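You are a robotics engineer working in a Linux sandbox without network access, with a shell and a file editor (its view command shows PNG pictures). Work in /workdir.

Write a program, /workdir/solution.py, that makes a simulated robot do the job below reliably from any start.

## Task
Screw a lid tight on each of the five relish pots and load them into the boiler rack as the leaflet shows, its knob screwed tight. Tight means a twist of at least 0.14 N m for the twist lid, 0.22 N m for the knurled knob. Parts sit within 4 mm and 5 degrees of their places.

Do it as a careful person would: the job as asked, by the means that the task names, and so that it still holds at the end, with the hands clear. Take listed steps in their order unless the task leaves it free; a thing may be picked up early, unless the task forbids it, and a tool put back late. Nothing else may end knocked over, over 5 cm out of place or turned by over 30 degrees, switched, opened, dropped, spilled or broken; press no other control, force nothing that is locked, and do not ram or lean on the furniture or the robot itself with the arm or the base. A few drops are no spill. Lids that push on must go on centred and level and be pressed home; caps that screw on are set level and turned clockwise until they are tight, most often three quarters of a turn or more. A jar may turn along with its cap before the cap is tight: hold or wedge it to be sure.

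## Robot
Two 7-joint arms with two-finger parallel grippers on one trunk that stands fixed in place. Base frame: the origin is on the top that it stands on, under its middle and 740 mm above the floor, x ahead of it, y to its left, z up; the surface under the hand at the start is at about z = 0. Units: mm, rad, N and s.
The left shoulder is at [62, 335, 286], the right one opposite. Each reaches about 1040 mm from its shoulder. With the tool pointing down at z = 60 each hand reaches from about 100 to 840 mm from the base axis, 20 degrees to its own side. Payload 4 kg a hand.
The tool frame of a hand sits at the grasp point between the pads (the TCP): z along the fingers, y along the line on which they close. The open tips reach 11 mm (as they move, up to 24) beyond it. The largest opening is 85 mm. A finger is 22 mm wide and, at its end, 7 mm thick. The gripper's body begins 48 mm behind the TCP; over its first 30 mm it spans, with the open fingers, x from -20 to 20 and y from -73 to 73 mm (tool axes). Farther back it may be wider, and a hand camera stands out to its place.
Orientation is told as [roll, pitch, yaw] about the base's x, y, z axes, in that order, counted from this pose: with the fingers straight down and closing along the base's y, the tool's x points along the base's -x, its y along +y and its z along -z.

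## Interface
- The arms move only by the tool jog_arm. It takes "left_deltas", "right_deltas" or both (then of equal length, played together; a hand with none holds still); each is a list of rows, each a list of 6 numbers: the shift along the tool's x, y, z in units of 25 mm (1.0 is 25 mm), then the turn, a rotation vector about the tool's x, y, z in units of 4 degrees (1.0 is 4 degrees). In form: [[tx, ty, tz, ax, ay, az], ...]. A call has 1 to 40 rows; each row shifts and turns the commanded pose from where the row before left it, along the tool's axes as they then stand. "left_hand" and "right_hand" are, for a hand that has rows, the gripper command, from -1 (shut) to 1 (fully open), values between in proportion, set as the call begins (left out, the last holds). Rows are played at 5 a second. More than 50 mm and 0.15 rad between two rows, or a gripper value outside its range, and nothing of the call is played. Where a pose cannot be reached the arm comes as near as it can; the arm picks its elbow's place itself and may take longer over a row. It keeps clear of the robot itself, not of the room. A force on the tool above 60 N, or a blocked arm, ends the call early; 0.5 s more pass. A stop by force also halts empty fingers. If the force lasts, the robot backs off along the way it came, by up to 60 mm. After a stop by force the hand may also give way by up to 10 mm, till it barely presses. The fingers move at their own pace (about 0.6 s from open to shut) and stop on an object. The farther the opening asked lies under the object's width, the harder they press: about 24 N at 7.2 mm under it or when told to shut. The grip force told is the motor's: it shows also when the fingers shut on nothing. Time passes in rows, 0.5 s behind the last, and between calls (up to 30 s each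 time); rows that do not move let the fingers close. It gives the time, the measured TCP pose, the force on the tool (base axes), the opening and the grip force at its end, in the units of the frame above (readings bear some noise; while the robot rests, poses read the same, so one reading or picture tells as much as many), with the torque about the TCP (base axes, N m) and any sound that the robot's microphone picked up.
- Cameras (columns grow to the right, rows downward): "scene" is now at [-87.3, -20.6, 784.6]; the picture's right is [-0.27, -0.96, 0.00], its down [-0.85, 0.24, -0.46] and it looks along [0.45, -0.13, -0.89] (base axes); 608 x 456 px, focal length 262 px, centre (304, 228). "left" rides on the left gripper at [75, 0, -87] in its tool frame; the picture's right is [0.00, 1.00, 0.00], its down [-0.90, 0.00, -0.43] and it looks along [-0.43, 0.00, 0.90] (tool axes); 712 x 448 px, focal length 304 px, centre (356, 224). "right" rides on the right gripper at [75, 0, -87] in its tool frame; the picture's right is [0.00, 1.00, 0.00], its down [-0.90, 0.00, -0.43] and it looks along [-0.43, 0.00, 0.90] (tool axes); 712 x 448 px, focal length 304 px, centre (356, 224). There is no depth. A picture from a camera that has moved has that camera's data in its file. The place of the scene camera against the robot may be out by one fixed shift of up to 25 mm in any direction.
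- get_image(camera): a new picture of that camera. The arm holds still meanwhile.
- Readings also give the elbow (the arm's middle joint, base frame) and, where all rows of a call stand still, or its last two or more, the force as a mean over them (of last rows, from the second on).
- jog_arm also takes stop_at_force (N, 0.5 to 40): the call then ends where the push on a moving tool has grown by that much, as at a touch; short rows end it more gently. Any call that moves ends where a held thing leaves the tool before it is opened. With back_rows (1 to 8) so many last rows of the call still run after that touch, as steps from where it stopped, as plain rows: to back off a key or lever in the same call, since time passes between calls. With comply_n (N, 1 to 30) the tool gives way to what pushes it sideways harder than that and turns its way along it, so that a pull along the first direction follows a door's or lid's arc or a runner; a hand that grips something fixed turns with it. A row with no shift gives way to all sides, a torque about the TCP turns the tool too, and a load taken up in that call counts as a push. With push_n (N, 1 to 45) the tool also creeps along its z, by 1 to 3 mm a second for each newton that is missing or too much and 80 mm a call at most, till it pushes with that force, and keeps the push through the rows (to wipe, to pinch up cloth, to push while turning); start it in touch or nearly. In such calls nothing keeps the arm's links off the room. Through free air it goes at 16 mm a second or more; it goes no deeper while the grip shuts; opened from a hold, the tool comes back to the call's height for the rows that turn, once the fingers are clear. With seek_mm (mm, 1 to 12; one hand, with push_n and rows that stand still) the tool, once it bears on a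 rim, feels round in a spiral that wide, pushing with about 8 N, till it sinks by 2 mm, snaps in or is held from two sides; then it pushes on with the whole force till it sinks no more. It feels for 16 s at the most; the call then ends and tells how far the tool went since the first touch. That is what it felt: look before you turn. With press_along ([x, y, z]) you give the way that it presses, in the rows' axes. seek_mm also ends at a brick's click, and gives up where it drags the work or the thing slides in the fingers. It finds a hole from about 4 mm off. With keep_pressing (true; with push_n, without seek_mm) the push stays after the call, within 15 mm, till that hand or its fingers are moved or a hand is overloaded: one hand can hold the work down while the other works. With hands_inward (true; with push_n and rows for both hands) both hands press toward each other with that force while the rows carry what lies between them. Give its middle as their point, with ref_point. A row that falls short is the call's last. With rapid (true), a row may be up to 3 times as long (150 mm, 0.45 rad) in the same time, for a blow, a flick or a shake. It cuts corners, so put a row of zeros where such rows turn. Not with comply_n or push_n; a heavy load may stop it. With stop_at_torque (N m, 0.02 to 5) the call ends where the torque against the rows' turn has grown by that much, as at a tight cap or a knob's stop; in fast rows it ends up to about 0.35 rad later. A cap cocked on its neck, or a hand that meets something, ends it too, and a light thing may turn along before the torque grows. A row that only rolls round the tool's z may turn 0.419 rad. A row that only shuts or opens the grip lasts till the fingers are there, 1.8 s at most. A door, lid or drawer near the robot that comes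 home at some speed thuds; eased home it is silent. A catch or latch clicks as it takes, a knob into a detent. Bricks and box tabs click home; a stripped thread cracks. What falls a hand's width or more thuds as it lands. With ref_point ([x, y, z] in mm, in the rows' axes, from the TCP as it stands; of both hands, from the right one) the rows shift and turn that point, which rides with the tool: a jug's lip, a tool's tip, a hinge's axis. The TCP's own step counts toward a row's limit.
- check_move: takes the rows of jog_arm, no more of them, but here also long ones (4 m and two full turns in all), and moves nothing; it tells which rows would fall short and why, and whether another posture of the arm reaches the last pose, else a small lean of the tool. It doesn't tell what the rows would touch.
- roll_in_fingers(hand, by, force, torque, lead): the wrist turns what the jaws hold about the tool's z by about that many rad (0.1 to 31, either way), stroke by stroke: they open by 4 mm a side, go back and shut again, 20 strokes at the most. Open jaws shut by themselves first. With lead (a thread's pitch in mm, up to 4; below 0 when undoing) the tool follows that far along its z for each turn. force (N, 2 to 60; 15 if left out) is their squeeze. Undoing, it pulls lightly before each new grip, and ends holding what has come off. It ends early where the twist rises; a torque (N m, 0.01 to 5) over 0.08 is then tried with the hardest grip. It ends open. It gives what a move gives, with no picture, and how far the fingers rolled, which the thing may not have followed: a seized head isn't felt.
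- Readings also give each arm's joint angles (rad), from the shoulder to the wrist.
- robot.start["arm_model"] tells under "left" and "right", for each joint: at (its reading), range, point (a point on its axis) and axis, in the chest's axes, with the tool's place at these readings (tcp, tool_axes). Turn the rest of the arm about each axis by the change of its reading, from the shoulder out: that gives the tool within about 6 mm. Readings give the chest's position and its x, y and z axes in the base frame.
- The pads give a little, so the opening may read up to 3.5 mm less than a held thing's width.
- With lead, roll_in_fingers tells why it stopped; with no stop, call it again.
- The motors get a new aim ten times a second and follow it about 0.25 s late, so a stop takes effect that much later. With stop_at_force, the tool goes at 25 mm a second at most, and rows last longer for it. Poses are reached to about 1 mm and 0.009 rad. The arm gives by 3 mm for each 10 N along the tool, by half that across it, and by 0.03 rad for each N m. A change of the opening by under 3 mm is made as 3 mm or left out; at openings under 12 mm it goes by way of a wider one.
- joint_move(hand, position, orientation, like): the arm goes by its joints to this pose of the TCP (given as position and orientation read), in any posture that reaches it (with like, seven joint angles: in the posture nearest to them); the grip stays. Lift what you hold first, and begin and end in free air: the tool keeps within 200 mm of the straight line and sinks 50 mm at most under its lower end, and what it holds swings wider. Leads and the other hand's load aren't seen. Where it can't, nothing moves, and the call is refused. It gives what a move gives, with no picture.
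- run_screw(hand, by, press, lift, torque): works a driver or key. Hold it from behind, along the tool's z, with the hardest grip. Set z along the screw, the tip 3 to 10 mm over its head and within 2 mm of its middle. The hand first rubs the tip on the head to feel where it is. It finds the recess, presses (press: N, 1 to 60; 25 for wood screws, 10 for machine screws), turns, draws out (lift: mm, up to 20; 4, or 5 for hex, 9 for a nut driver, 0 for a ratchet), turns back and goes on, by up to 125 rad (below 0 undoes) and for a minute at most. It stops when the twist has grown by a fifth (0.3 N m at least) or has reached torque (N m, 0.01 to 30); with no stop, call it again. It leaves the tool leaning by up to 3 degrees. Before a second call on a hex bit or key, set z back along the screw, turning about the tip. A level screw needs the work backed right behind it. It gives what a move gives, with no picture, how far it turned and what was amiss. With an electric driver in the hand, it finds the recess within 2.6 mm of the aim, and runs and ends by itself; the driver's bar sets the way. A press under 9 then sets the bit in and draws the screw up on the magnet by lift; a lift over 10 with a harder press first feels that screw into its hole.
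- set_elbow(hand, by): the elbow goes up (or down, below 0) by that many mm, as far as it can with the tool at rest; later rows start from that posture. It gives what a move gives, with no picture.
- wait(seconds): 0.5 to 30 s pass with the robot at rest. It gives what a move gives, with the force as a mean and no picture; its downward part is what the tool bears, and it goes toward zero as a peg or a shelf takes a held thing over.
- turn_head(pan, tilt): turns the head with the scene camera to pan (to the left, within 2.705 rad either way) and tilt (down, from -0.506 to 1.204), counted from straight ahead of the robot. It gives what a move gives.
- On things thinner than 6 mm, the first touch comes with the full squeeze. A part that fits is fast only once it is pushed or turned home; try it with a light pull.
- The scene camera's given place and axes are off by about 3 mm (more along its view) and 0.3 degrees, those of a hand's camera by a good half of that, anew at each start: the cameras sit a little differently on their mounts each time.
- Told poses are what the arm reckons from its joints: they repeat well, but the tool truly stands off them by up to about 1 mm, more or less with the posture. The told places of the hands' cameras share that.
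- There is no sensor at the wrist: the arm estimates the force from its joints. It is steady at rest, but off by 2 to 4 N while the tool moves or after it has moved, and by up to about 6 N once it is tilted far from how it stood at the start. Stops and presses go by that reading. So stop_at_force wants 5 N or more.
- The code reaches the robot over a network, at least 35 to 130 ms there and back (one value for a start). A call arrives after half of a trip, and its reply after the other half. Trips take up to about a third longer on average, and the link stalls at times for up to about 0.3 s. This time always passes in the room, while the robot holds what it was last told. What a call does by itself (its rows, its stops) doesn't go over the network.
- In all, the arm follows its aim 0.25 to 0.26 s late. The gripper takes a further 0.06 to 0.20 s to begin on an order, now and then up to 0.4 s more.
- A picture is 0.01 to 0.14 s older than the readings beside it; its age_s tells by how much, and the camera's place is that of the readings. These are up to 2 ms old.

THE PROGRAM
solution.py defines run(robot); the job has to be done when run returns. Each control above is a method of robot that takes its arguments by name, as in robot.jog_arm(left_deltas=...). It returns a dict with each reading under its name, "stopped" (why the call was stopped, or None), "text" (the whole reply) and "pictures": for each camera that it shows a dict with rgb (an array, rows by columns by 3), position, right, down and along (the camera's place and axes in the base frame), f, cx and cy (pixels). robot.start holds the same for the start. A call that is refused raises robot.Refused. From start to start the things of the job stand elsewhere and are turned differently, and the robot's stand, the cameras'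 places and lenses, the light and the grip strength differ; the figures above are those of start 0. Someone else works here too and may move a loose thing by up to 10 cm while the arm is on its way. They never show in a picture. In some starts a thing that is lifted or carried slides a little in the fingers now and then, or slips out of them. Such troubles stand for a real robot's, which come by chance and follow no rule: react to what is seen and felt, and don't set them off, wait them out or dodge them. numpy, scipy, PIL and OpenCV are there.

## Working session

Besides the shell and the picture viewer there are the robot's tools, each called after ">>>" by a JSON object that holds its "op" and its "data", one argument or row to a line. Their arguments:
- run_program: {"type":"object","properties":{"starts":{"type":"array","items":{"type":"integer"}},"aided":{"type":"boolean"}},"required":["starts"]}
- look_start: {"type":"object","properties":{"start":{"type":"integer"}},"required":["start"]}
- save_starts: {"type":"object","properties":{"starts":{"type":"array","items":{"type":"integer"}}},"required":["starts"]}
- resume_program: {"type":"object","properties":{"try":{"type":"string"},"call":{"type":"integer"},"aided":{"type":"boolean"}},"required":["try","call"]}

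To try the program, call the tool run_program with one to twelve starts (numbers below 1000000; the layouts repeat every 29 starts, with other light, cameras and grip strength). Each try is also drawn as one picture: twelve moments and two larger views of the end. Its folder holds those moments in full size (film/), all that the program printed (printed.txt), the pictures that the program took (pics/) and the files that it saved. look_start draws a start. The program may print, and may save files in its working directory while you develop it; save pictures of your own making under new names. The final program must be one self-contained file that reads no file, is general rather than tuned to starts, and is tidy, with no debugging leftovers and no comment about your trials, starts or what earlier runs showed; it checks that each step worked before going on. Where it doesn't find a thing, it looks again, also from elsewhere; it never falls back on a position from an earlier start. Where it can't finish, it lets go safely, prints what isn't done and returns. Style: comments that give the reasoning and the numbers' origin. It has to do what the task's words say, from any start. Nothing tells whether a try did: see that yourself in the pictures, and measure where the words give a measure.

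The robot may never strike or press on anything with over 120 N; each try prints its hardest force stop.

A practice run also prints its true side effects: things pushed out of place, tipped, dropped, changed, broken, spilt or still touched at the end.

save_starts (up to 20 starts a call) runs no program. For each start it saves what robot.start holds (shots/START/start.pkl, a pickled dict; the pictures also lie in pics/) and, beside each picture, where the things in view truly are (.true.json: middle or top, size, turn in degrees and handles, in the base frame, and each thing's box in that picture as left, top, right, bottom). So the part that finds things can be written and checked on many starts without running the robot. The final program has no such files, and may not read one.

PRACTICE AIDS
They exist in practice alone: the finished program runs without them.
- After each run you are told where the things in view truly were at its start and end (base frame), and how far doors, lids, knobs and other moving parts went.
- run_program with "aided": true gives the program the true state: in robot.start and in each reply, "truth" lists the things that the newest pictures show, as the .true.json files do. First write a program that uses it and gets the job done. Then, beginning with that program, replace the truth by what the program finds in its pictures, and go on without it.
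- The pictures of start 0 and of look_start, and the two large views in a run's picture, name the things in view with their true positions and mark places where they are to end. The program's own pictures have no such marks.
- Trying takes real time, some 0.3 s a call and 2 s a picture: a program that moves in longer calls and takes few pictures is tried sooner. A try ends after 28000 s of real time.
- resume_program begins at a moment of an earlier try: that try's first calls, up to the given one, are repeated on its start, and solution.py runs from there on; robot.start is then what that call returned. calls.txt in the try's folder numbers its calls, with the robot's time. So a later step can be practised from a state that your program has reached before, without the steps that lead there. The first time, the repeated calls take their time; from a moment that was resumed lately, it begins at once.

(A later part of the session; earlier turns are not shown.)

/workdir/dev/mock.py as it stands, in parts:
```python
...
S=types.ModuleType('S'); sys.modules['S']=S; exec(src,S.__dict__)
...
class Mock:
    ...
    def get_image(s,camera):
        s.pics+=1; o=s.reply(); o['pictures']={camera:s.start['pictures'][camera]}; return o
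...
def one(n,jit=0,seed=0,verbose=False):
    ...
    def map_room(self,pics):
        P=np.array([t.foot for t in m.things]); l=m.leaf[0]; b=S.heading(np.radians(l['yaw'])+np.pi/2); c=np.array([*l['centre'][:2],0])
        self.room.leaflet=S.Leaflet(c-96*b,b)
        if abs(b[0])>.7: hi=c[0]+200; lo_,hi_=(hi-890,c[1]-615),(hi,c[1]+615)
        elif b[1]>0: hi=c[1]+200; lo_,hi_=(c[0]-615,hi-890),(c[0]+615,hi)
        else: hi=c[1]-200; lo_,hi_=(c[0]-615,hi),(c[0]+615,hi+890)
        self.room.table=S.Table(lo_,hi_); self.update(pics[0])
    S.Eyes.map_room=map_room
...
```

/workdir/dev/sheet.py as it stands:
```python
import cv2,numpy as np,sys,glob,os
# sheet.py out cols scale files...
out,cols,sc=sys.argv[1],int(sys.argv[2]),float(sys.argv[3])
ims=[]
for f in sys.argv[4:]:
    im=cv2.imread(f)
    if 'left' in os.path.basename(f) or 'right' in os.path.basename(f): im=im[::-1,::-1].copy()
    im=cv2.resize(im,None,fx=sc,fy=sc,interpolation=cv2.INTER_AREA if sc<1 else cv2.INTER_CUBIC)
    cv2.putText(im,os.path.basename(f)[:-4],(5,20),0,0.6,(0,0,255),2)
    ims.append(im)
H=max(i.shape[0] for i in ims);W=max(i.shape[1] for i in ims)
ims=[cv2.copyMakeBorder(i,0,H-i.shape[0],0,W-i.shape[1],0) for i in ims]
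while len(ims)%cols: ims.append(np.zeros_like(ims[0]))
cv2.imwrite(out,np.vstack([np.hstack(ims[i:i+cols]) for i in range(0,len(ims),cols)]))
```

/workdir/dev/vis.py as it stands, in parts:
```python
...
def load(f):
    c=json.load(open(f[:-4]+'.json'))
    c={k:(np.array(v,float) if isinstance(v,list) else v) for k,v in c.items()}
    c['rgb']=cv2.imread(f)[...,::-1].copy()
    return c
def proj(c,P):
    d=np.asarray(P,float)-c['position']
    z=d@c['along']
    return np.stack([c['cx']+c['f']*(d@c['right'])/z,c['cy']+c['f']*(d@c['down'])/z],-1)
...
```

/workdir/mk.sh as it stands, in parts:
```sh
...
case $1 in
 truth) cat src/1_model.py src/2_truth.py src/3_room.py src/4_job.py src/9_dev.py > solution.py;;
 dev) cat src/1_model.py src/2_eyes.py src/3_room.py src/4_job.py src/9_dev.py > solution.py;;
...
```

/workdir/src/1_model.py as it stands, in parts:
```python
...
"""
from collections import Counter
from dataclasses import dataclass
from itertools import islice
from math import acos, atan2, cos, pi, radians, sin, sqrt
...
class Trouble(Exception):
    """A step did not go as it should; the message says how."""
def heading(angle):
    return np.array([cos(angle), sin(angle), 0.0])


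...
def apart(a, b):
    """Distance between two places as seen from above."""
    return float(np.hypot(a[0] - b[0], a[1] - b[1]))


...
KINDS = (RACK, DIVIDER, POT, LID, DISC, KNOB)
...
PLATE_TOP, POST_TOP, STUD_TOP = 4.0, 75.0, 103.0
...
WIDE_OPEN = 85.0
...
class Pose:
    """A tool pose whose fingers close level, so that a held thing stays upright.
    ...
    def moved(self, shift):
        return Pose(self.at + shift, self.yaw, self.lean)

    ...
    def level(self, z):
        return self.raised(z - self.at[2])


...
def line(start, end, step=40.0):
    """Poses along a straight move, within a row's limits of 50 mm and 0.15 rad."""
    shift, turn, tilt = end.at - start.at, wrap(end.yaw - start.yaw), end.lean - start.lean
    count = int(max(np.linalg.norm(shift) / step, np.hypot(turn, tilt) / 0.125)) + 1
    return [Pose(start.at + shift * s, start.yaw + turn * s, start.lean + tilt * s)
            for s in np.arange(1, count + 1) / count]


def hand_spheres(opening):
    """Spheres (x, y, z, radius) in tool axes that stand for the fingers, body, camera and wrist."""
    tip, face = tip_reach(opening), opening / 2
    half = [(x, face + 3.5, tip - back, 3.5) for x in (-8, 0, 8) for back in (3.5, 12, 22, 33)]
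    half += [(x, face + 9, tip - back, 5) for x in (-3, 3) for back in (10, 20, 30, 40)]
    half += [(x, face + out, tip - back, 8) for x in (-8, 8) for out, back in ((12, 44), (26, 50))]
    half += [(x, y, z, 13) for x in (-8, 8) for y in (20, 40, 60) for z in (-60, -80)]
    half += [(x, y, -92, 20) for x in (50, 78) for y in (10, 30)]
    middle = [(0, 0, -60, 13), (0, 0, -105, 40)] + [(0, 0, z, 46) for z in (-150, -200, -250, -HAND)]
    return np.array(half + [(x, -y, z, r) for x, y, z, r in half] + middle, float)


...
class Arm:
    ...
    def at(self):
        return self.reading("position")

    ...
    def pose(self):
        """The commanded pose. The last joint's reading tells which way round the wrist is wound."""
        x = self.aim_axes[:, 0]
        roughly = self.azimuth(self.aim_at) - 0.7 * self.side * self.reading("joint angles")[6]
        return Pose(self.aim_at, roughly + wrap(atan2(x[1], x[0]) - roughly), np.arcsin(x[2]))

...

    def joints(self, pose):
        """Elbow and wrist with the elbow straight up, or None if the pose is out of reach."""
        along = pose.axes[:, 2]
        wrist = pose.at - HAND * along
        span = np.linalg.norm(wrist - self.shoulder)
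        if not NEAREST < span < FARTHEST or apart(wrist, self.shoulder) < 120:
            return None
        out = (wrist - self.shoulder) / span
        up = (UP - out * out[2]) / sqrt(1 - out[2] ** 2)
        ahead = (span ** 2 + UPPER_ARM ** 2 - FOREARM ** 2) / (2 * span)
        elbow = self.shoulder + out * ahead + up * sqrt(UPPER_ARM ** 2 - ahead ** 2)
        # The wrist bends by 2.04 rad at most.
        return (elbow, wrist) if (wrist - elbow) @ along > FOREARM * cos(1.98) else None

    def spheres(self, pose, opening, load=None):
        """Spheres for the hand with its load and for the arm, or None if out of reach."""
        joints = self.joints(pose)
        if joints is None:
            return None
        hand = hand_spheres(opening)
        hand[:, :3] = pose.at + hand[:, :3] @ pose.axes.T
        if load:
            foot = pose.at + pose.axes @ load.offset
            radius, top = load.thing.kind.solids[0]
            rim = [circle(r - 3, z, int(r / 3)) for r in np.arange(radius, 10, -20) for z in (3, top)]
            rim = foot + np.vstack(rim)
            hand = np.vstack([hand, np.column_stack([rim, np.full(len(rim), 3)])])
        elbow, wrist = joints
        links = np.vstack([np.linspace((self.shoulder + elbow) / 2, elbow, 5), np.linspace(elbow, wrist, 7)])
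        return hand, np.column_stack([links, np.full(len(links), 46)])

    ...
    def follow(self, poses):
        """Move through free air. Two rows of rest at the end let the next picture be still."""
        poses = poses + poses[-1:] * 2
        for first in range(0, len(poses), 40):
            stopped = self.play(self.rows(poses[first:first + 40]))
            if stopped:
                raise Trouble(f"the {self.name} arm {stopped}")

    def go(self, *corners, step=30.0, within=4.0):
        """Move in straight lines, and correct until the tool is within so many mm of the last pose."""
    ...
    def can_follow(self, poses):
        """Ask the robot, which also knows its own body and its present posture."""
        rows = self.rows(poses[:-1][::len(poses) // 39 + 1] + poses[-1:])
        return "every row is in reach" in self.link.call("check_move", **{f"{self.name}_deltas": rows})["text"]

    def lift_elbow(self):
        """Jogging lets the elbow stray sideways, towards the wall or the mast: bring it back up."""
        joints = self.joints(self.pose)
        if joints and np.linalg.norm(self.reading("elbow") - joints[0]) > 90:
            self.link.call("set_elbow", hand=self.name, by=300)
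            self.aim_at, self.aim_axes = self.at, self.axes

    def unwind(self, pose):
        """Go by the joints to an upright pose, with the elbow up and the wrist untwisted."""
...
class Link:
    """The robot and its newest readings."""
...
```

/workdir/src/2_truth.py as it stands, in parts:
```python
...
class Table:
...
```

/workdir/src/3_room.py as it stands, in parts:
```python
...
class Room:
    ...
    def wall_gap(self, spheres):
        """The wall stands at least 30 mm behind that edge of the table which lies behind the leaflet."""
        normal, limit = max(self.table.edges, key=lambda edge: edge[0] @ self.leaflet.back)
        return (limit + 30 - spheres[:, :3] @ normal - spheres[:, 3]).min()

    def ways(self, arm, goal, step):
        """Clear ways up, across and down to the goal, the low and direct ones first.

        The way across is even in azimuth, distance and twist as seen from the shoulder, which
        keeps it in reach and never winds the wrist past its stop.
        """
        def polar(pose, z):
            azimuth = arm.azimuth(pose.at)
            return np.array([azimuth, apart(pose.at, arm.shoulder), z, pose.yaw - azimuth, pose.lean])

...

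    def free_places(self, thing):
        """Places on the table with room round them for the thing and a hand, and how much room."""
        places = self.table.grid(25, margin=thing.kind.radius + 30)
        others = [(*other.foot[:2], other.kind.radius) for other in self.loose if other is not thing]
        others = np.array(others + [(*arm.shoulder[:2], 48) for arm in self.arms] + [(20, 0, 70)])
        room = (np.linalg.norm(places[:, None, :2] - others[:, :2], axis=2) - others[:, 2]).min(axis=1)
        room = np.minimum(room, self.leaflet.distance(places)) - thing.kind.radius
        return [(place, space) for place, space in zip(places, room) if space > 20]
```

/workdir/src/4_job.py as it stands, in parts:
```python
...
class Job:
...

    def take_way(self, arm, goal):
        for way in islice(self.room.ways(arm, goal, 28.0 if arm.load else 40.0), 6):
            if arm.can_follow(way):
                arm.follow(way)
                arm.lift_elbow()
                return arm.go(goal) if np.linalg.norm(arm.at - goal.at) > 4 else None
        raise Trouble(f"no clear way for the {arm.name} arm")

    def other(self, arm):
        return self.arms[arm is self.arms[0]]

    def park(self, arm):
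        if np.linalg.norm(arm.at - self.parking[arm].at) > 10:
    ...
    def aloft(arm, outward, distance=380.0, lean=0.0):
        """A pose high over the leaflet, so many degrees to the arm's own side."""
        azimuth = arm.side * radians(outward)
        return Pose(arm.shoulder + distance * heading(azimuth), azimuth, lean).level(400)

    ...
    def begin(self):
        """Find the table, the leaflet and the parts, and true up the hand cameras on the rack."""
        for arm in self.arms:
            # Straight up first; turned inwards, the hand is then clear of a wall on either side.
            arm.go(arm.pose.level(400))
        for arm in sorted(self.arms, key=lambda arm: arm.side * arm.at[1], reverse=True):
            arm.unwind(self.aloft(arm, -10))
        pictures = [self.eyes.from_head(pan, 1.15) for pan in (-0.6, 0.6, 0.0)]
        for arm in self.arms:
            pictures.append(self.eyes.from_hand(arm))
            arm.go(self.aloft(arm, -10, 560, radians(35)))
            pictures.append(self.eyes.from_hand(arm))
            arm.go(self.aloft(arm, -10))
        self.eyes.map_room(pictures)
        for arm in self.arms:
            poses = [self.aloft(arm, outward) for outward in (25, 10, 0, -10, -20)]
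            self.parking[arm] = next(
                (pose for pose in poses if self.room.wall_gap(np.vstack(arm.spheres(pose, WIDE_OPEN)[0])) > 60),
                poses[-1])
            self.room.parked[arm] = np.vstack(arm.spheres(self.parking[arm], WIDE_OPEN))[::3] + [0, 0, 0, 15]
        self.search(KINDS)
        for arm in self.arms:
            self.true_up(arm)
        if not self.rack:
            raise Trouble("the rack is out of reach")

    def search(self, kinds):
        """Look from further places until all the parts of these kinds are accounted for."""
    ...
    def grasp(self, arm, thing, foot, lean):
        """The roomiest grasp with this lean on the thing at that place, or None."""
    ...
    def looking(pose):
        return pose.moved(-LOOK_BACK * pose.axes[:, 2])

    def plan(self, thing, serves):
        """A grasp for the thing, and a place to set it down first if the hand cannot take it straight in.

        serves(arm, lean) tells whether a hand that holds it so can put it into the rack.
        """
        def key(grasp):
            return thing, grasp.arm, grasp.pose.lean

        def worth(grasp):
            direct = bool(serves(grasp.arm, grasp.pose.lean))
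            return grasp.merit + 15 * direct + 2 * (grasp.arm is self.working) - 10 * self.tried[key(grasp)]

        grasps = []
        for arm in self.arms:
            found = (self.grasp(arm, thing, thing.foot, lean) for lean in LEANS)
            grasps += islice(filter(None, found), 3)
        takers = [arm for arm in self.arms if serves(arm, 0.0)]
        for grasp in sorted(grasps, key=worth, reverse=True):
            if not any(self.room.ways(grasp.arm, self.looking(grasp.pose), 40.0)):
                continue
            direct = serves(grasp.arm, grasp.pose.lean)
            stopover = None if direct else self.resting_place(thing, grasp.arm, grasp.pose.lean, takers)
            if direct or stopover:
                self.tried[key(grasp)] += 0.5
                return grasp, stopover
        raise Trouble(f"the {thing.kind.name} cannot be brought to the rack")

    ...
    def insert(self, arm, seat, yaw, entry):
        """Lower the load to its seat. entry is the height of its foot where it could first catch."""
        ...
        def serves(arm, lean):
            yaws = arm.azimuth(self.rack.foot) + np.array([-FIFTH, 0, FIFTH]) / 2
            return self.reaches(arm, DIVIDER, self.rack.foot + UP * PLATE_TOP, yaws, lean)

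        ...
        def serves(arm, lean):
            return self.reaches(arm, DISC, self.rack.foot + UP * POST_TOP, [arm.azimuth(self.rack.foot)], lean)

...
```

View /workdir/v/a.png

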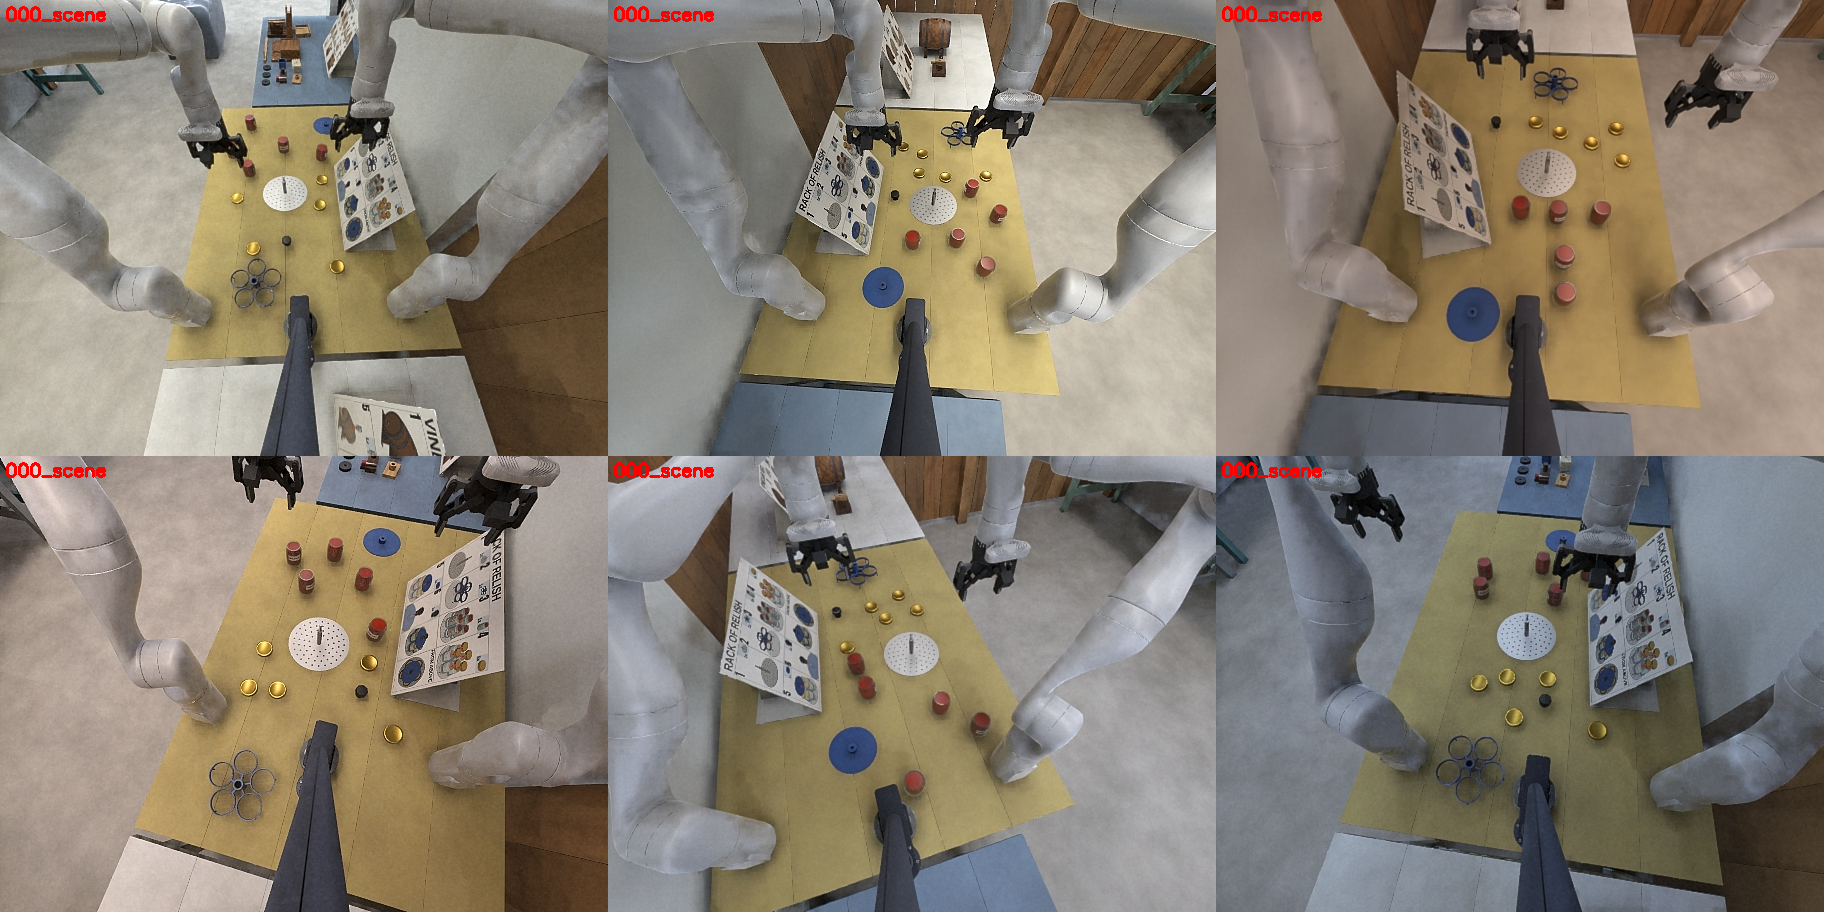

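```bash
cd /workdir && cat > dev/tab.py <<'E'
import pickle,json,numpy as np,cv2
out={}
for n in range(29):
    d=pickle.load(open(f'shots/{n}/start.pkl','rb'))
    X,Y=np.meshgrid(np.arange(-600,1400,10.),np.arange(-1100,1100,10.),indexing='ij'); P=np.stack([X,Y,0*X],-1); m=np.zeros(X.shape)
    for c in d['pictures'].values():
        q=P-np.array(c['position']); z=np.maximum(q@np.array(c['along']),1)
        u=(c['cx']+c['f']*(q@np.array(c['right']))/z).astype('f4'); v=(c['cy']+c['f']*(q@np.array(c['down']))/z).astype('f4')
        im=cv2.remap(np.ascontiguousarray(c['rgb']),u,v,cv2.INTER_LINEAR).astype(float)+1
        m+=(im[...,2]/im[...,1]<0.76)&(im[...,0]/im[...,1]<1.33)&(im[...,1]>80)
    m=cv2.morphologyEx((m>0).astype('u1'),cv2.MORPH_OPEN,np.ones((5,5)))
    _,lab,st,_=cv2.connectedComponentsWithStats(m); k=1+np.argmax(st[1:,4]); m=lab==k
    xs=X[:,0][m.sum(1)>15]; ys=Y[0][m.sum(0)>15]
    l=[t for t in json.load(open(f'shots/{n}/pics/000_scene.true.json'))['things'] if t['name']=='leaflet'][0]
    out[n]=[xs.min(),ys.min(),xs.max(),ys.max()]
    print(n,[int(a) for a in out[n]],int(xs.max()-xs.min()),int(ys.max()-ys.min()),l['centre'][:2],l['yaw'])
json.dump(out,open('dev/tables.json','w'))
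E
python dev/tab.py
```

```text
0 [-40, -800, 850, 430] 890 1230 [559.0, -183.0] -96.0
1 [-40, -530, 840, 690] 880 1220 [633.0, 117.0] -105.0
2 [-70, -480, 1170, 410] 1240 890 [460.0, -266.0] 179.0
3 [-120, -400, 1110, 490] 1230 890 [447.0, 266.0] -1.0
4 [-140, -410, 1100, 480] 1240 890 [413.0, 255.0] 15.0
5 [-100, -640, 790, 580] 890 1220 [559.0, -47.0] -87.0
6 [-70, -370, 1140, 500] 1210 870 [626.0, -161.0] 176.0
7 [-50, -730, 840, 490] 890 1220 [605.0, -99.0] -82.0
8 [-40, -630, 850, 600] 890 1230 [633.0, 16.0] -92.0
9 [-270, -480, 940, 400] 1210 880 [431.0, -254.0] -180.0
10 [-80, -450, 1130, 420] 1210 870 [580.0, 211.0] -5.0
11 [-30, -730, 850, 490] 880 1220 [627.0, -200.0] -87.0
12 [-40, -730, 840, 480] 880 1210 [615.0, -59.0] -86.0
13 [-40, -640, 860, 590] 900 1230 [612.0, -57.0] -88.0
14 [-160, -470, 1060, 410] 1220 880 [452.0, -273.0] 175.0
15 [-40, -530, 850, 700] 890 1230 [621.0, 143.0] -97.0
16 [-130, -400, 1090, 490] 1220 890 [480.0, 287.0] -5.0
17 [-50, -540, 840, 690] 890 1230 [629.0, 111.0] -93.0
18 [-40, -740, 840, 480] 880 1220 [627.0, -177.0] -92.0
19 [-40, -730, 840, 490] 880 1220 [629.0, -143.0] -78.0
20 [-110, -360, 1090, 450] 1200 810 [472.0, -214.0] -177.0
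21 [-120, -400, 1100, 490] 1220 890 [546.0, 262.0] 0.0
22 [-40, -420, 840, 800] 880 1220 [620.0, 240.0] -84.0
23 [-60, -480, 1160, 410] 1220 890 [528.0, -285.0] -173.0
24 [-120, -400, 1120, 480] 1240 880 [444.0, 287.0] -1.0
25 [-130, -400, 1080, 480] 1210 880 [502.0, 273.0] 1.0
26 [-40, -450, 850, 780] 890 1230 [630.0, 172.0] -91.0
27 [-40, -630, 840, 590] 880 1220 [638.0, -30.0] -94.0
28 [-90, -450, 1130, 430] 1220 880 [478.0, 205.0] -6.0
```

```bash
cd /workdir && python - <<'E'
p='src/3_room.py'; s=open(p).read()
a=s.index('    def ways(self'); b=s.index('    def free_places')
s=s[:a]+'''    def way(self, arm, goal, shunned=()):
        """The corners of a clear way to the goal, or None. shunned holds ways not to be taken again.

        It leaves and arrives upright or nearly so, and crosses over all the parts, since they
        may have been moved. An A* search picks the crossing, with a wide margin if there is one.
        """
        opening = arm.load.thing.kind.width if arm.load else arm.opening
        first, last = arm.polar(arm.pose), arm.polar(goal)

        def gap(a, b):
            return self.gap(arm, arm.sweep([a, b], 25.0), opening, arm.load)

        def high(corner):
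            body = arm.spheres(arm.cartesian(corner), opening, arm.load)
            return body is not None and (body[0][:, 2] - body[0][:, 3]).min() > STUD_TOP + 10

        def lifts(end):
            corners = [end + [0, -slant * rise, rise, 0, 0] for rise in (0, 40, 80, 120, 180, 260)
                       for slant in ((0, 0.4) if rise else (0,))]
            least = min(gap(end, end), 4) - 4
            return [corner for corner in corners if high(corner) and gap(end, corner) > least]

        def length(a, b):
            return np.linalg.norm((a - b) * [(a[1] + b[1]) / 2, 1, 1, 150, 300])

        starts, ends = lifts(first), lifts(last)
        between = product(np.linspace(first[0], last[0], 3), (190, 330, 480, 640), (210, 320, 420),
                          {first[3], 0, last[3]}, {first[4], last[4]})
        corners = starts + ends + [corner for corner in np.array(list(between)) if high(corner)]
        taken = {(tuple(a), tuple(b)) for way in shunned for a, b in zip(way[1:-2], way[2:-1])}
        rooms = [gap(corner, corner) for corner in corners] if starts and ends else []
        for margin in (15, 0, -8):
            usable = {index for index, room in enumerate(rooms) if room > margin}
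            finals = usable & set(range(len(starts), len(starts + ends)))
            queue = [(0, length(first, corners[index]), [index]) for index in usable if index < len(starts)]
            heapq.heapify(queue)
            for _ in range(400 if finals else 0):
                while queue and queue[0][2][-1] not in usable:
                    heapq.heappop(queue)
                if not queue:
                    break
                _, cost, chain = heapq.heappop(queue)
                here = corners[chain[-1]]
                if len(chain) > 1:
                    before = corners[chain[-2]]
                    if (tuple(before), tuple(here)) in taken or gap(before, here) <= margin:
                        continue
                if chain[-1] in finals:
                    return [first, *(corners[index] for index in chain), last]
                usable.remove(chain[-1])
                for index in usable:
                    further = cost + length(here, corners[index]) + 40
                    heapq.heappush(queue, (further + 1.5 * length(corners[index], last), further, chain + [index]))
        return None

'''+s[b:]
open(p,'w').write(s)

p='src/1_model.py'; s=open(p).read()
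s=s.replace('''from collections import Counter''','''import heapq
from collections import Counter''').replace("import islice","import islice, product")
s=s.replace('''    def joints(self, pose):''','''    def polar(self, pose):
        """A pose as seen from the shoulder: azimuth, distance, height, twist and lean."""
        azimuth = self.azimuth(pose.at)
        return np.array([azimuth, apart(pose.at, self.shoulder), pose.at[2], pose.yaw - azimuth, pose.lean])

    def cartesian(self, corner):
        azimuth, distance, z, twist, lean = corner
        return Pose(self.shoulder + distance * heading(azimuth), azimuth + twist, lean).level(z)

    def sweep(self, corners, step):
        """Poses that run evenly between polar corners: they stay in reach and within the wrist's stops."""
        poses = [self.cartesian(corners[0])]
        for a, b in zip(corners, corners[1:]):
            pieces = int(max(abs(b[0] - a[0]) / 0.3, abs(b[3] - a[3]) / 1.2)) + 1
            for corner in np.linspace(a, b, pieces + 1)[1:]:
                poses += line(poses[-1], self.cartesian(corner), step)
        return poses

    def joints(self, pose):''')
s=s.replace("def hand_spheres(opening):","@lru_cache\ndef hand_spheres(opening):").replace("from itertools","from functools import lru_cache\nfrom itertools")
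s=s.replace("hand = hand_spheres(opening)\n","hand = hand_spheres(opening).copy()\n")
open(p,'w').write(s)

p='src/4_job.py'; s=open(p).read()
a=s.index('    def take_way'); b=s.index('    def other(self')
s=s[:a]+'''    def take_way(self, arm, goal):
        shunned = []
        while len(shunned) < 6 and (way := self.room.way(arm, goal, shunned)):
            poses = arm.sweep(way, 28.0 if arm.load else 40.0)[1:]
            if arm.can_follow(poses):
                arm.follow(poses)
                arm.lift_elbow()
                return arm.go(goal) if np.linalg.norm(arm.at - goal.at) > 4 else None
            shunned.append(way)
        raise Trouble(f"no clear way for the {arm.name} arm")

'''+s[b:]
s=s.replace("if not any(self.room.ways(grasp.arm, self.looking(grasp.pose), 40.0)):","if not self.room.way(grasp.arm, self.looking(grasp.pose)):")
s=s.replace("15 * direct","40 * direct")
a=s.index('            poses = [self.aloft(arm, outward) for'); b=s.index('        self.search(KINDS)')
s=s[:a]+'''            for pose in (self.aloft(arm, 25), self.aloft(arm, 10), self.aloft(arm, 0, 280), self.aloft(arm, -10, 280)):
                hand, links = arm.spheres(pose, WIDE_OPEN)
                self.parking[arm], self.room.parked[arm] = pose, np.vstack([hand[::3] + [0, 0, 0, 10], links])
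                if self.room.wall_gap(hand) > 30:
                    break
'''+s[b:]
open(p,'w').write(s)

p='dev/mock.py'; s=open(p).read()
a=s.index("        if abs(b[0])>.7"); b=s.index("        self.room.table=S.Table(lo_")
s=s[:a]+'''        T=json.load(open('/workdir/dev/tables.json'))[str(n)]; lo_,hi_=T[:2],T[2:]
        if abs(b[0])<.7:
            if b[1]>0: hi_[1]=lo_[1]+885
            else: lo_[1]=hi_[1]-885
'''+s[b:]
open(p,'w').write(s)
E
cat > dev/pm.sh <<'E'
#!/bin/bash
cd /workdir
export OMP_NUM_THREADS=1 OPENBLAS_NUM_THREADS=1
(timeout 560 python dev/mock.py "$1" "$2" "range(0,29,2)" > /tmp/m0 2>&1 &
timeout 560 python dev/mock.py "$1" "$2" "range(1,29,2)" > /tmp/m1 2>&1; wait)
cat /tmp/m0 /tmp/m1 | sort -n | cut -c1-330
E
chmod +x dev/pm.sh; time dev/pm.sh 0 [0]
```

```text
0 0 OK t773 c397 p63 cpu19 divR potR potR potR potL potR lidL lidR lidR-20* lidL lidR-30* lidL lidR-30* lidL disL-20 knoR []
1 0 OK t655 c342 p57 cpu16 divR potL potL potL-20 potL potL lidL lidL lidL lidL lidL disL knoR []
2 0 OK t678 c359 p59 cpu16 divR potL potL24 potR12 potL12 potL42* potL lidL lidL lidL lidL lidL disR50 knoR []
3 0 OK t683 c368 p61 cpu18 divR24 potR potR potR potR potR-20 lidR lidR lidR lidR12* lidR lidL12* lidL disR knoR []
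4 0 OK t673 c357 p59 cpu16 divR34 potR potR potR potR potL lidR lidR lidR12* lidR lidR lidR disR knoL []
5 0 OK t722 c367 p59 cpu20 divR-10 potL potL potL-20 potL-10 potR-10 lidL lidR lidL-20* lidL lidR lidL disL knoR []
6 0 OK t638 c343 p57 cpu14 divL-20 potL potL potL potL12 potL42* potL lidL lidL lidL lidL lidL disL42 knoL []
7 0 OK t750 c393 p63 cpu21 divR potR potR potL potL-10 potL-30* potL lidR lidL lidL lidR-30* lidL lidR-10* lidR disL knoR []
8 0 FAIL t489 c267 p54 cpu20 divR potL-20 potL potL potL potR12 lidL lidL lidR lidR-30* lidL ['setting lid 5: the lid cannot be brought to the rack']
9 0 OK t665 c344 p57 cpu18 divL-10 potL potL potL potL potL lidL lidR lidR lidR lidL disL24 knoL []
10 0 OK t742 c398 p65 cpu19 divL65 potL potL potL potL24 potL-10* potR lidR lidR lidR lidR12* lidR lidR12* lidR disR knoL12* knoR []
11 0 OK t701 c363 p59 cpu17 divR-10 potR potR potR potL potL-30* potL lidR lidL lidL lidR lidR disL knoR []
12 0 OK t668 c346 p57 cpu14 divR potR potR potL potL-20 potL lidL lidL lidL lidR lidR disL knoR []
13 0 OK t710 c367 p59 cpu16 divR-10 potL potL-10 potL-10 potR24 potL-20 lidR lidR lidR-20* lidR lidL lidR disL knoR []
13 14
14 0 OK t646 c342 p57 cpu14 divR potR potL potL potL12 potL12 lidL lidL lidL lidL lidR disR34 knoR []
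14 15
15 0 FAIL t396 c225 p49 cpu12 divR potR potL-20 potL potR potL lidL lidL lidL ['setting lid 4: the lid cannot be brought to the rack']
16 0 OK t726 c387 p63 cpu16 divR34 potR potR potR potR-20 potL lidL lidL12* lidR lidL lidR lidR24* lidR disR knoL34* knoL []
17 0 OK t680 c357 p59 cpu15 divR potL potL-10 potL potL potL-10 lidL lidL-10* lidL lidL lidL lidR disL knoL []
18 0 OK t702 c365 p59 cpu15 divR potR potR potR potL potL-10 lidR lidL lidL lidR lidL disL knoR-30* knoL []
19 0 OK t694 c359 p59 cpu15 divR potR potR potL potL-10 potL-20 lidL lidL lidR lidR lidR-30* lidL disL-20 knoR []
20 0 OK t660 c347 p57 cpu15 divR potR potL potL12 potL potR12 lidR lidR lidL lidL lidL disR65 knoR []
21 0 OK t717 c376 p61 cpu16 divR34 potR potR potR potL potL-10 lidR lidR lidR lidL12* lidR lidL24* lidR disR knoR []
22 0 OK t689 c361 p59 cpu16 divR potL potL potR24 potL potL lidR lidR lidR-10* lidR lidR lidR disL knoL []
23 0 OK t672 c357 p59 cpu15 divR potR potL potL12 potL potL34* potL lidL lidL lidL lidL lidL disR34 knoL []
24 0 OK t676 c359 p59 cpu17 divR34 potR potR potR potL potL lidL lidL lidR lidR lidL12* lidL disR knoR []
25 0 OK t688 c361 p59 cpu16 divR42 potR potR potR-10 potR potL12 lidL lidR lidR lidL lidR disL-20 knoL12* knoL []
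26 0 OK t700 c370 p61 cpu18 divR potL potL-10 potL-30* potL-10 potL potR-30* potR lidR lidR lidR lidR lidR disL knoL []
27 0 OK t739 c387 p63 cpu20 divR potL potL potL-10 potL potL-30* potL-20 lidR lidL-10* lidL lidR lidR-30* lidL lidL disL knoL []
28 0 OK t670 c355 p59 cpu16 divR34 potR potR potR potR-10 potR lidR lidR lidR lidL12* lidR lidR disR-20 knoR []
real	4m13.788s
user	8m10.094s
sys	0m0.683s
```

```bash
cd /workdir && cat > dev/dbg.py <<'E'
import sys; sys.path.insert(0,'dev')
import mock,numpy as np
S=mock.S
n=int(sys.argv[1]); kind=sys.argv[2]
pl=S.Job.plan; seen=set()
def plan(self,thing,serves):
    if thing.kind.name==kind and thing not in seen:
        seen.add(thing); print(kind,thing.foot,'rack',self.rack.foot)
        for arm in self.arms:
            print('  ',arm.name,[(round(np.degrees(l)),round(np.degrees(g.pose.yaw-arm.azimuth(thing.foot))),round(g.merit),bool(serves(arm,l)),bool(self.room.way(arm,self.looking(g.pose)))) for l in S.LEANS if (g:=self.grasp(arm,thing,thing.foot,l))])
    return pl(self,thing,serves)
S.Job.plan=plan
mock.one(n,verbose=True)
E
(python dev/dbg.py 8 lid; python dev/dbg.py 10 divider) > /tmp/a & (python dev/dbg.py 15 lid; python dev/dbg.py 20 disc) > /tmp/b; wait; cat /tmp/a /tmp/b
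```

```text
8 0 FAIL t489 c267 p54 cpu35 divR potL-20 potL potL potL potR12 lidL lidL lidR lidR-30* lidL ['lid [ 124. -174.    0.] rack [204.   7.   0.]', '   left [(0, 30, 8, True, True), (-10, 45, 5, False, True), (12, 0, 6,', '   right [(-20, -45, 4, False, True), (-30, -45, -3, False, True)]', 'lid [406.  -2.   0.] rack [204.   7.   0.]', '   left [(0, 0, 9, True, True), (-10, 0, 7, False, True), (12, 0, 6, F', '   right [(0, 0, 9, True, True), (-10, 0, 7, False, True), (12, 0, 6, ', 'lid [ 313. -204.    0.] rack [204.   7.   0.]', '   left [(0, 0, 8, True, True), (-10, 0, 5, False, True), (12, 0, 5, F', '   right [(0, 0, 11, True, True), (-10, 0, 9, False, True), (-20, 0, 6', 'lid [ 152. -298.    0.] rack [204.   7.   0.]', '   left [(42, -45, -8, False, True), (50, -45, -9, False, True), (58, ', '   right [(-30, 0, 5, False, True)]', 'lid [ 243. -430.    0.] rack [204.   7.   0.]', '   left [(24, 0, 0, False, True), (34, 0, -3, False, True), (42, -15, ', '   right [(-10, 0, 9, False, True), (-20, 0, 7, False, True), (-30, 0,', 'setting lid 5: the lid cannot be brought to the rack']
10 0 OK t742 c398 p65 cpu19 divL65 potL potL potL potL24 potL-10* potR lidR lidR lidR lidR12* lidR lidR12* lidR disR knoL12* knoR ['divider [962.29616221 -89.21986683   0.        ] rack [ 499. -189.    ', '   left [(65, 0, -13, True, True)]', '   right [(50, 0, -8, False, True), (58, 0, -11, False, True), (65, 0,']
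15 0 FAIL t396 c225 p49 cpu25 divR potR potL-20 potL potR potL lidL lidL lidL ['lid [448.  71.   0.] rack [300.  80.   0.]', '   left [(0, -15, 9, True, True), (-10, -30, 2, False, True), (12, 0, ', '   right [(0, 0, 8, True, True), (-10, 15, 4, False, True), (12, -15, ', 'lid [282. -76.   0.] rack [300.  80.   0.]', '   left [(0, 0, 9, True, True), (-10, 0, 7, False, True), (12, 0, 6, F', '   right [(0, 0, 11, True, True), (-10, 0, 7, False, True), (12, 0, 7,', 'lid [ 365. -102.    0.] rack [300.  80.   0.]', '   left [(0, 0, 9, True, True), (-10, 0, 6, False, True), (12, 0, 6, F', '   right [(0, 0, 10, True, True), (-10, 0, 8, False, True), (12, 0, 7,', 'lid [ 91. -25.   0.] rack [300.  80.   0.]', '   left []', '   right []', 'setting lid 4: the lid cannot be brought to the rack']
20 0 OK t660 c347 p57 cpu16 divR potR potL potL12 potL potR12 lidR lidR lidL lidL lidL disR65 knoR ['disc [946.  -1.   0.] rack [477.  80.   0.]', '   left [(50, 0, -9, False, True), (58, 0, -11, False, True), (65, 0, ', '   right [(50, -15, -17, True, True), (58, -15, -15, True, True), (65,']
```

```bash
cd /workdir && python - <<'E'
import sys,glob; sys.path.insert(0,'dev')
from vis import *
L=[]
for f in glob.glob('runs/*/pics/*_left.png')+glob.glob('runs/*/pics/*_right.png'):
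    c=load(f); P=np.array([50,0,110.]); d=P-c['position']
    if d@c['along']<50: continue
    u,v=proj(c,P)
    if 30<u<680 and 20<v<330 : L.append((round(np.linalg.norm(d)),f,int(u),int(v),c['position'].round()))
for l in sorted(L,key=lambda l:l[0])[:25]: print(l)
E
```

```text
(444, 'runs/006_start27/pics/084_right.png', 357, 140, array([ 250., -330.,  330.]))
(494, 'runs/006_start27/pics/082_right.png', 331, 99, array([ 421., -149.,  400.]))
```

```bash
cd /workdir && cat src/1_model.py > solution.py && cat >> solution.py <<'E'

def run(robot):
    link=Link(robot); L,R=Arm(link,'left'),Arm(link,'right')
    for a in (L,R): a.go(a.pose.level(400))
    for a in (R,L):
        az=a.side*radians(-10); a.unwind(Pose(a.shoulder+380*heading(az),az).level(400))
    for at,yaw,lean in [((260,60,230),0,-10),((200,0,190),0,0),((230,40,130),10,-35),((120,160,140),70,-20)]:
        p=Pose(np.array(at,float),radians(yaw),radians(lean))
        way=L.sweep([L.polar(L.pose),L.polar(p)],30)
        print(L.can_follow(way)); L.follow(way); print(L.at,link.readings['text'][-200:]); robot.get_image(camera='left')
E
```

```text
(no output)
```

>>> {"op": "run_program", "data": {
  "starts": [15],
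  "aided": true
}}

```text
start 15: the program ran to its end; ended at 29 s after 16 calls; force stops 0; side effects: none; picture: runs/017_start15/film.png
truly, at the start (base frame, mm): boiler rack middle [300.0, 80.0, 52.0], turned -90.0 degrees; ring divider middle [365.0, -324.0, 26.0], turned 136.0 degrees; relish pot middle [421.0, 339.0, 34.0], turned -54.0 degrees; relish pot middle [109.0, 90.0, 34.0], turned 136.0 degrees; relish pot middle [452.0, 223.0, 34.0], turned -90.0 degrees; relish pot middle [149.0, 216.0, 34.0], turned 89.0 degrees; clamp disc middle [483.0, 548.0, 9.0], turned 54.0 degrees; twist lid middle [91.0, -25.0, 6.0], turned -96.0 degrees; twist lid middle [137.0, -203.0, 6.0], turned 155.0 degrees; twist lid middle [282.0, -76.0, 6.0], turned -157.0 degrees; twist lid middle [365.0, -102.0, 6.0], turned -90.0 degrees; twist lid middle [448.0, 71.0, 6.0], turned -12.0 degrees; knurled knob middle [454.0, -80.0, 17.0], turned 156.0 degrees; leaflet middle [621.0, 143.0, 133.0], turned -97.0 degrees
truly, at the end (base frame, mm): boiler rack middle [300.0, 80.0, 52.0], turned -90.0 degrees; ring divider middle [365.0, -324.0, 26.0], turned 136.0 degrees; relish pot middle [109.0, 90.0, 34.0], turned 136.0 degrees; relish pot middle [452.0, 223.0, 34.0], turned -90.0 degrees; relish pot middle [149.0, 216.0, 34.0], turned 89.0 degrees; clamp disc middle [483.0, 548.0, 9.0], turned 54.0 degrees; twist lid middle [91.0, -25.0, 6.0], turned -96.0 degrees; twist lid middle [137.0, -203.0, 6.0], turned 155.0 degrees; twist lid middle [282.0, -76.0, 6.0], turned -157.0 degrees; twist lid middle [365.0, -102.0, 6.0], turned -90.0 degrees; twist lid middle [448.0, 71.0, 6.0], turned -12.0 degrees; knurled knob middle [454.0, -80.0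, 17.0], turned 156.0 degrees
True
[261.3  59.  230.8] 701.2]
left joints allow a turn about the tool's z of: [5.236, -2.443]
chest position: [-0.2, 0.1, 285.8]
chest axes: [[1.0, 0.0, 0.0], [0.0, 1.0, 0.0], [0.0, 0.0, 1.0]]
head pan, tilt: [0.154, 1.075]
True
[201.   -1.7 190.7]  701.2]
left joints allow a turn about the tool's z of: [5.585, -1.92]
chest position: [-0.2, 0.1, 285.8]
chest axes: [[1.0, 0.0, 0.0], [0.0, 1.0, 0.0], [0.0, 0.0, 1.0]]
head pan, tilt: [0.154, 1.075]
True
[230.6  39.6 130.1] 701.2]
left joints allow a turn about the tool's z of: [5.411, -3.316]
chest position: [-0.2, 0.1, 285.8]
chest axes: [[1.0, 0.0, 0.0], [0.0, 1.0, 0.0], [0.0, 0.0, 1.0]]
head pan, tilt: [0.154, 1.075]
False
[149.  122.6 137.4] 701.2]
left joints allow a turn about the tool's z of: [6.283, -2.094]
chest position: [-0.2, 0.1, 285.8]
chest axes: [[1.0, 0.0, 0.0], [0.0, 1.0, 0.0], [0.0, 0.0, 1.0]]
head pan, tilt: [0.154, 1.075]
```

```bash
cd /workdir && ls runs/017_start15/pics/*.png && python dev/sheet.py v/a.png 2 1.3 $(ls runs/017_start15/pics/*left.png | tail -4)
```

```text
runs/017_start15/pics/000_left.png
runs/017_start15/pics/000_right.png
runs/017_start15/pics/000_scene.png
runs/017_start15/pics/009_left.png
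runs/017_start15/pics/013_left.png
runs/017_start15/pics/016_left.png
runs/017_start15/pics/020_left.png
```

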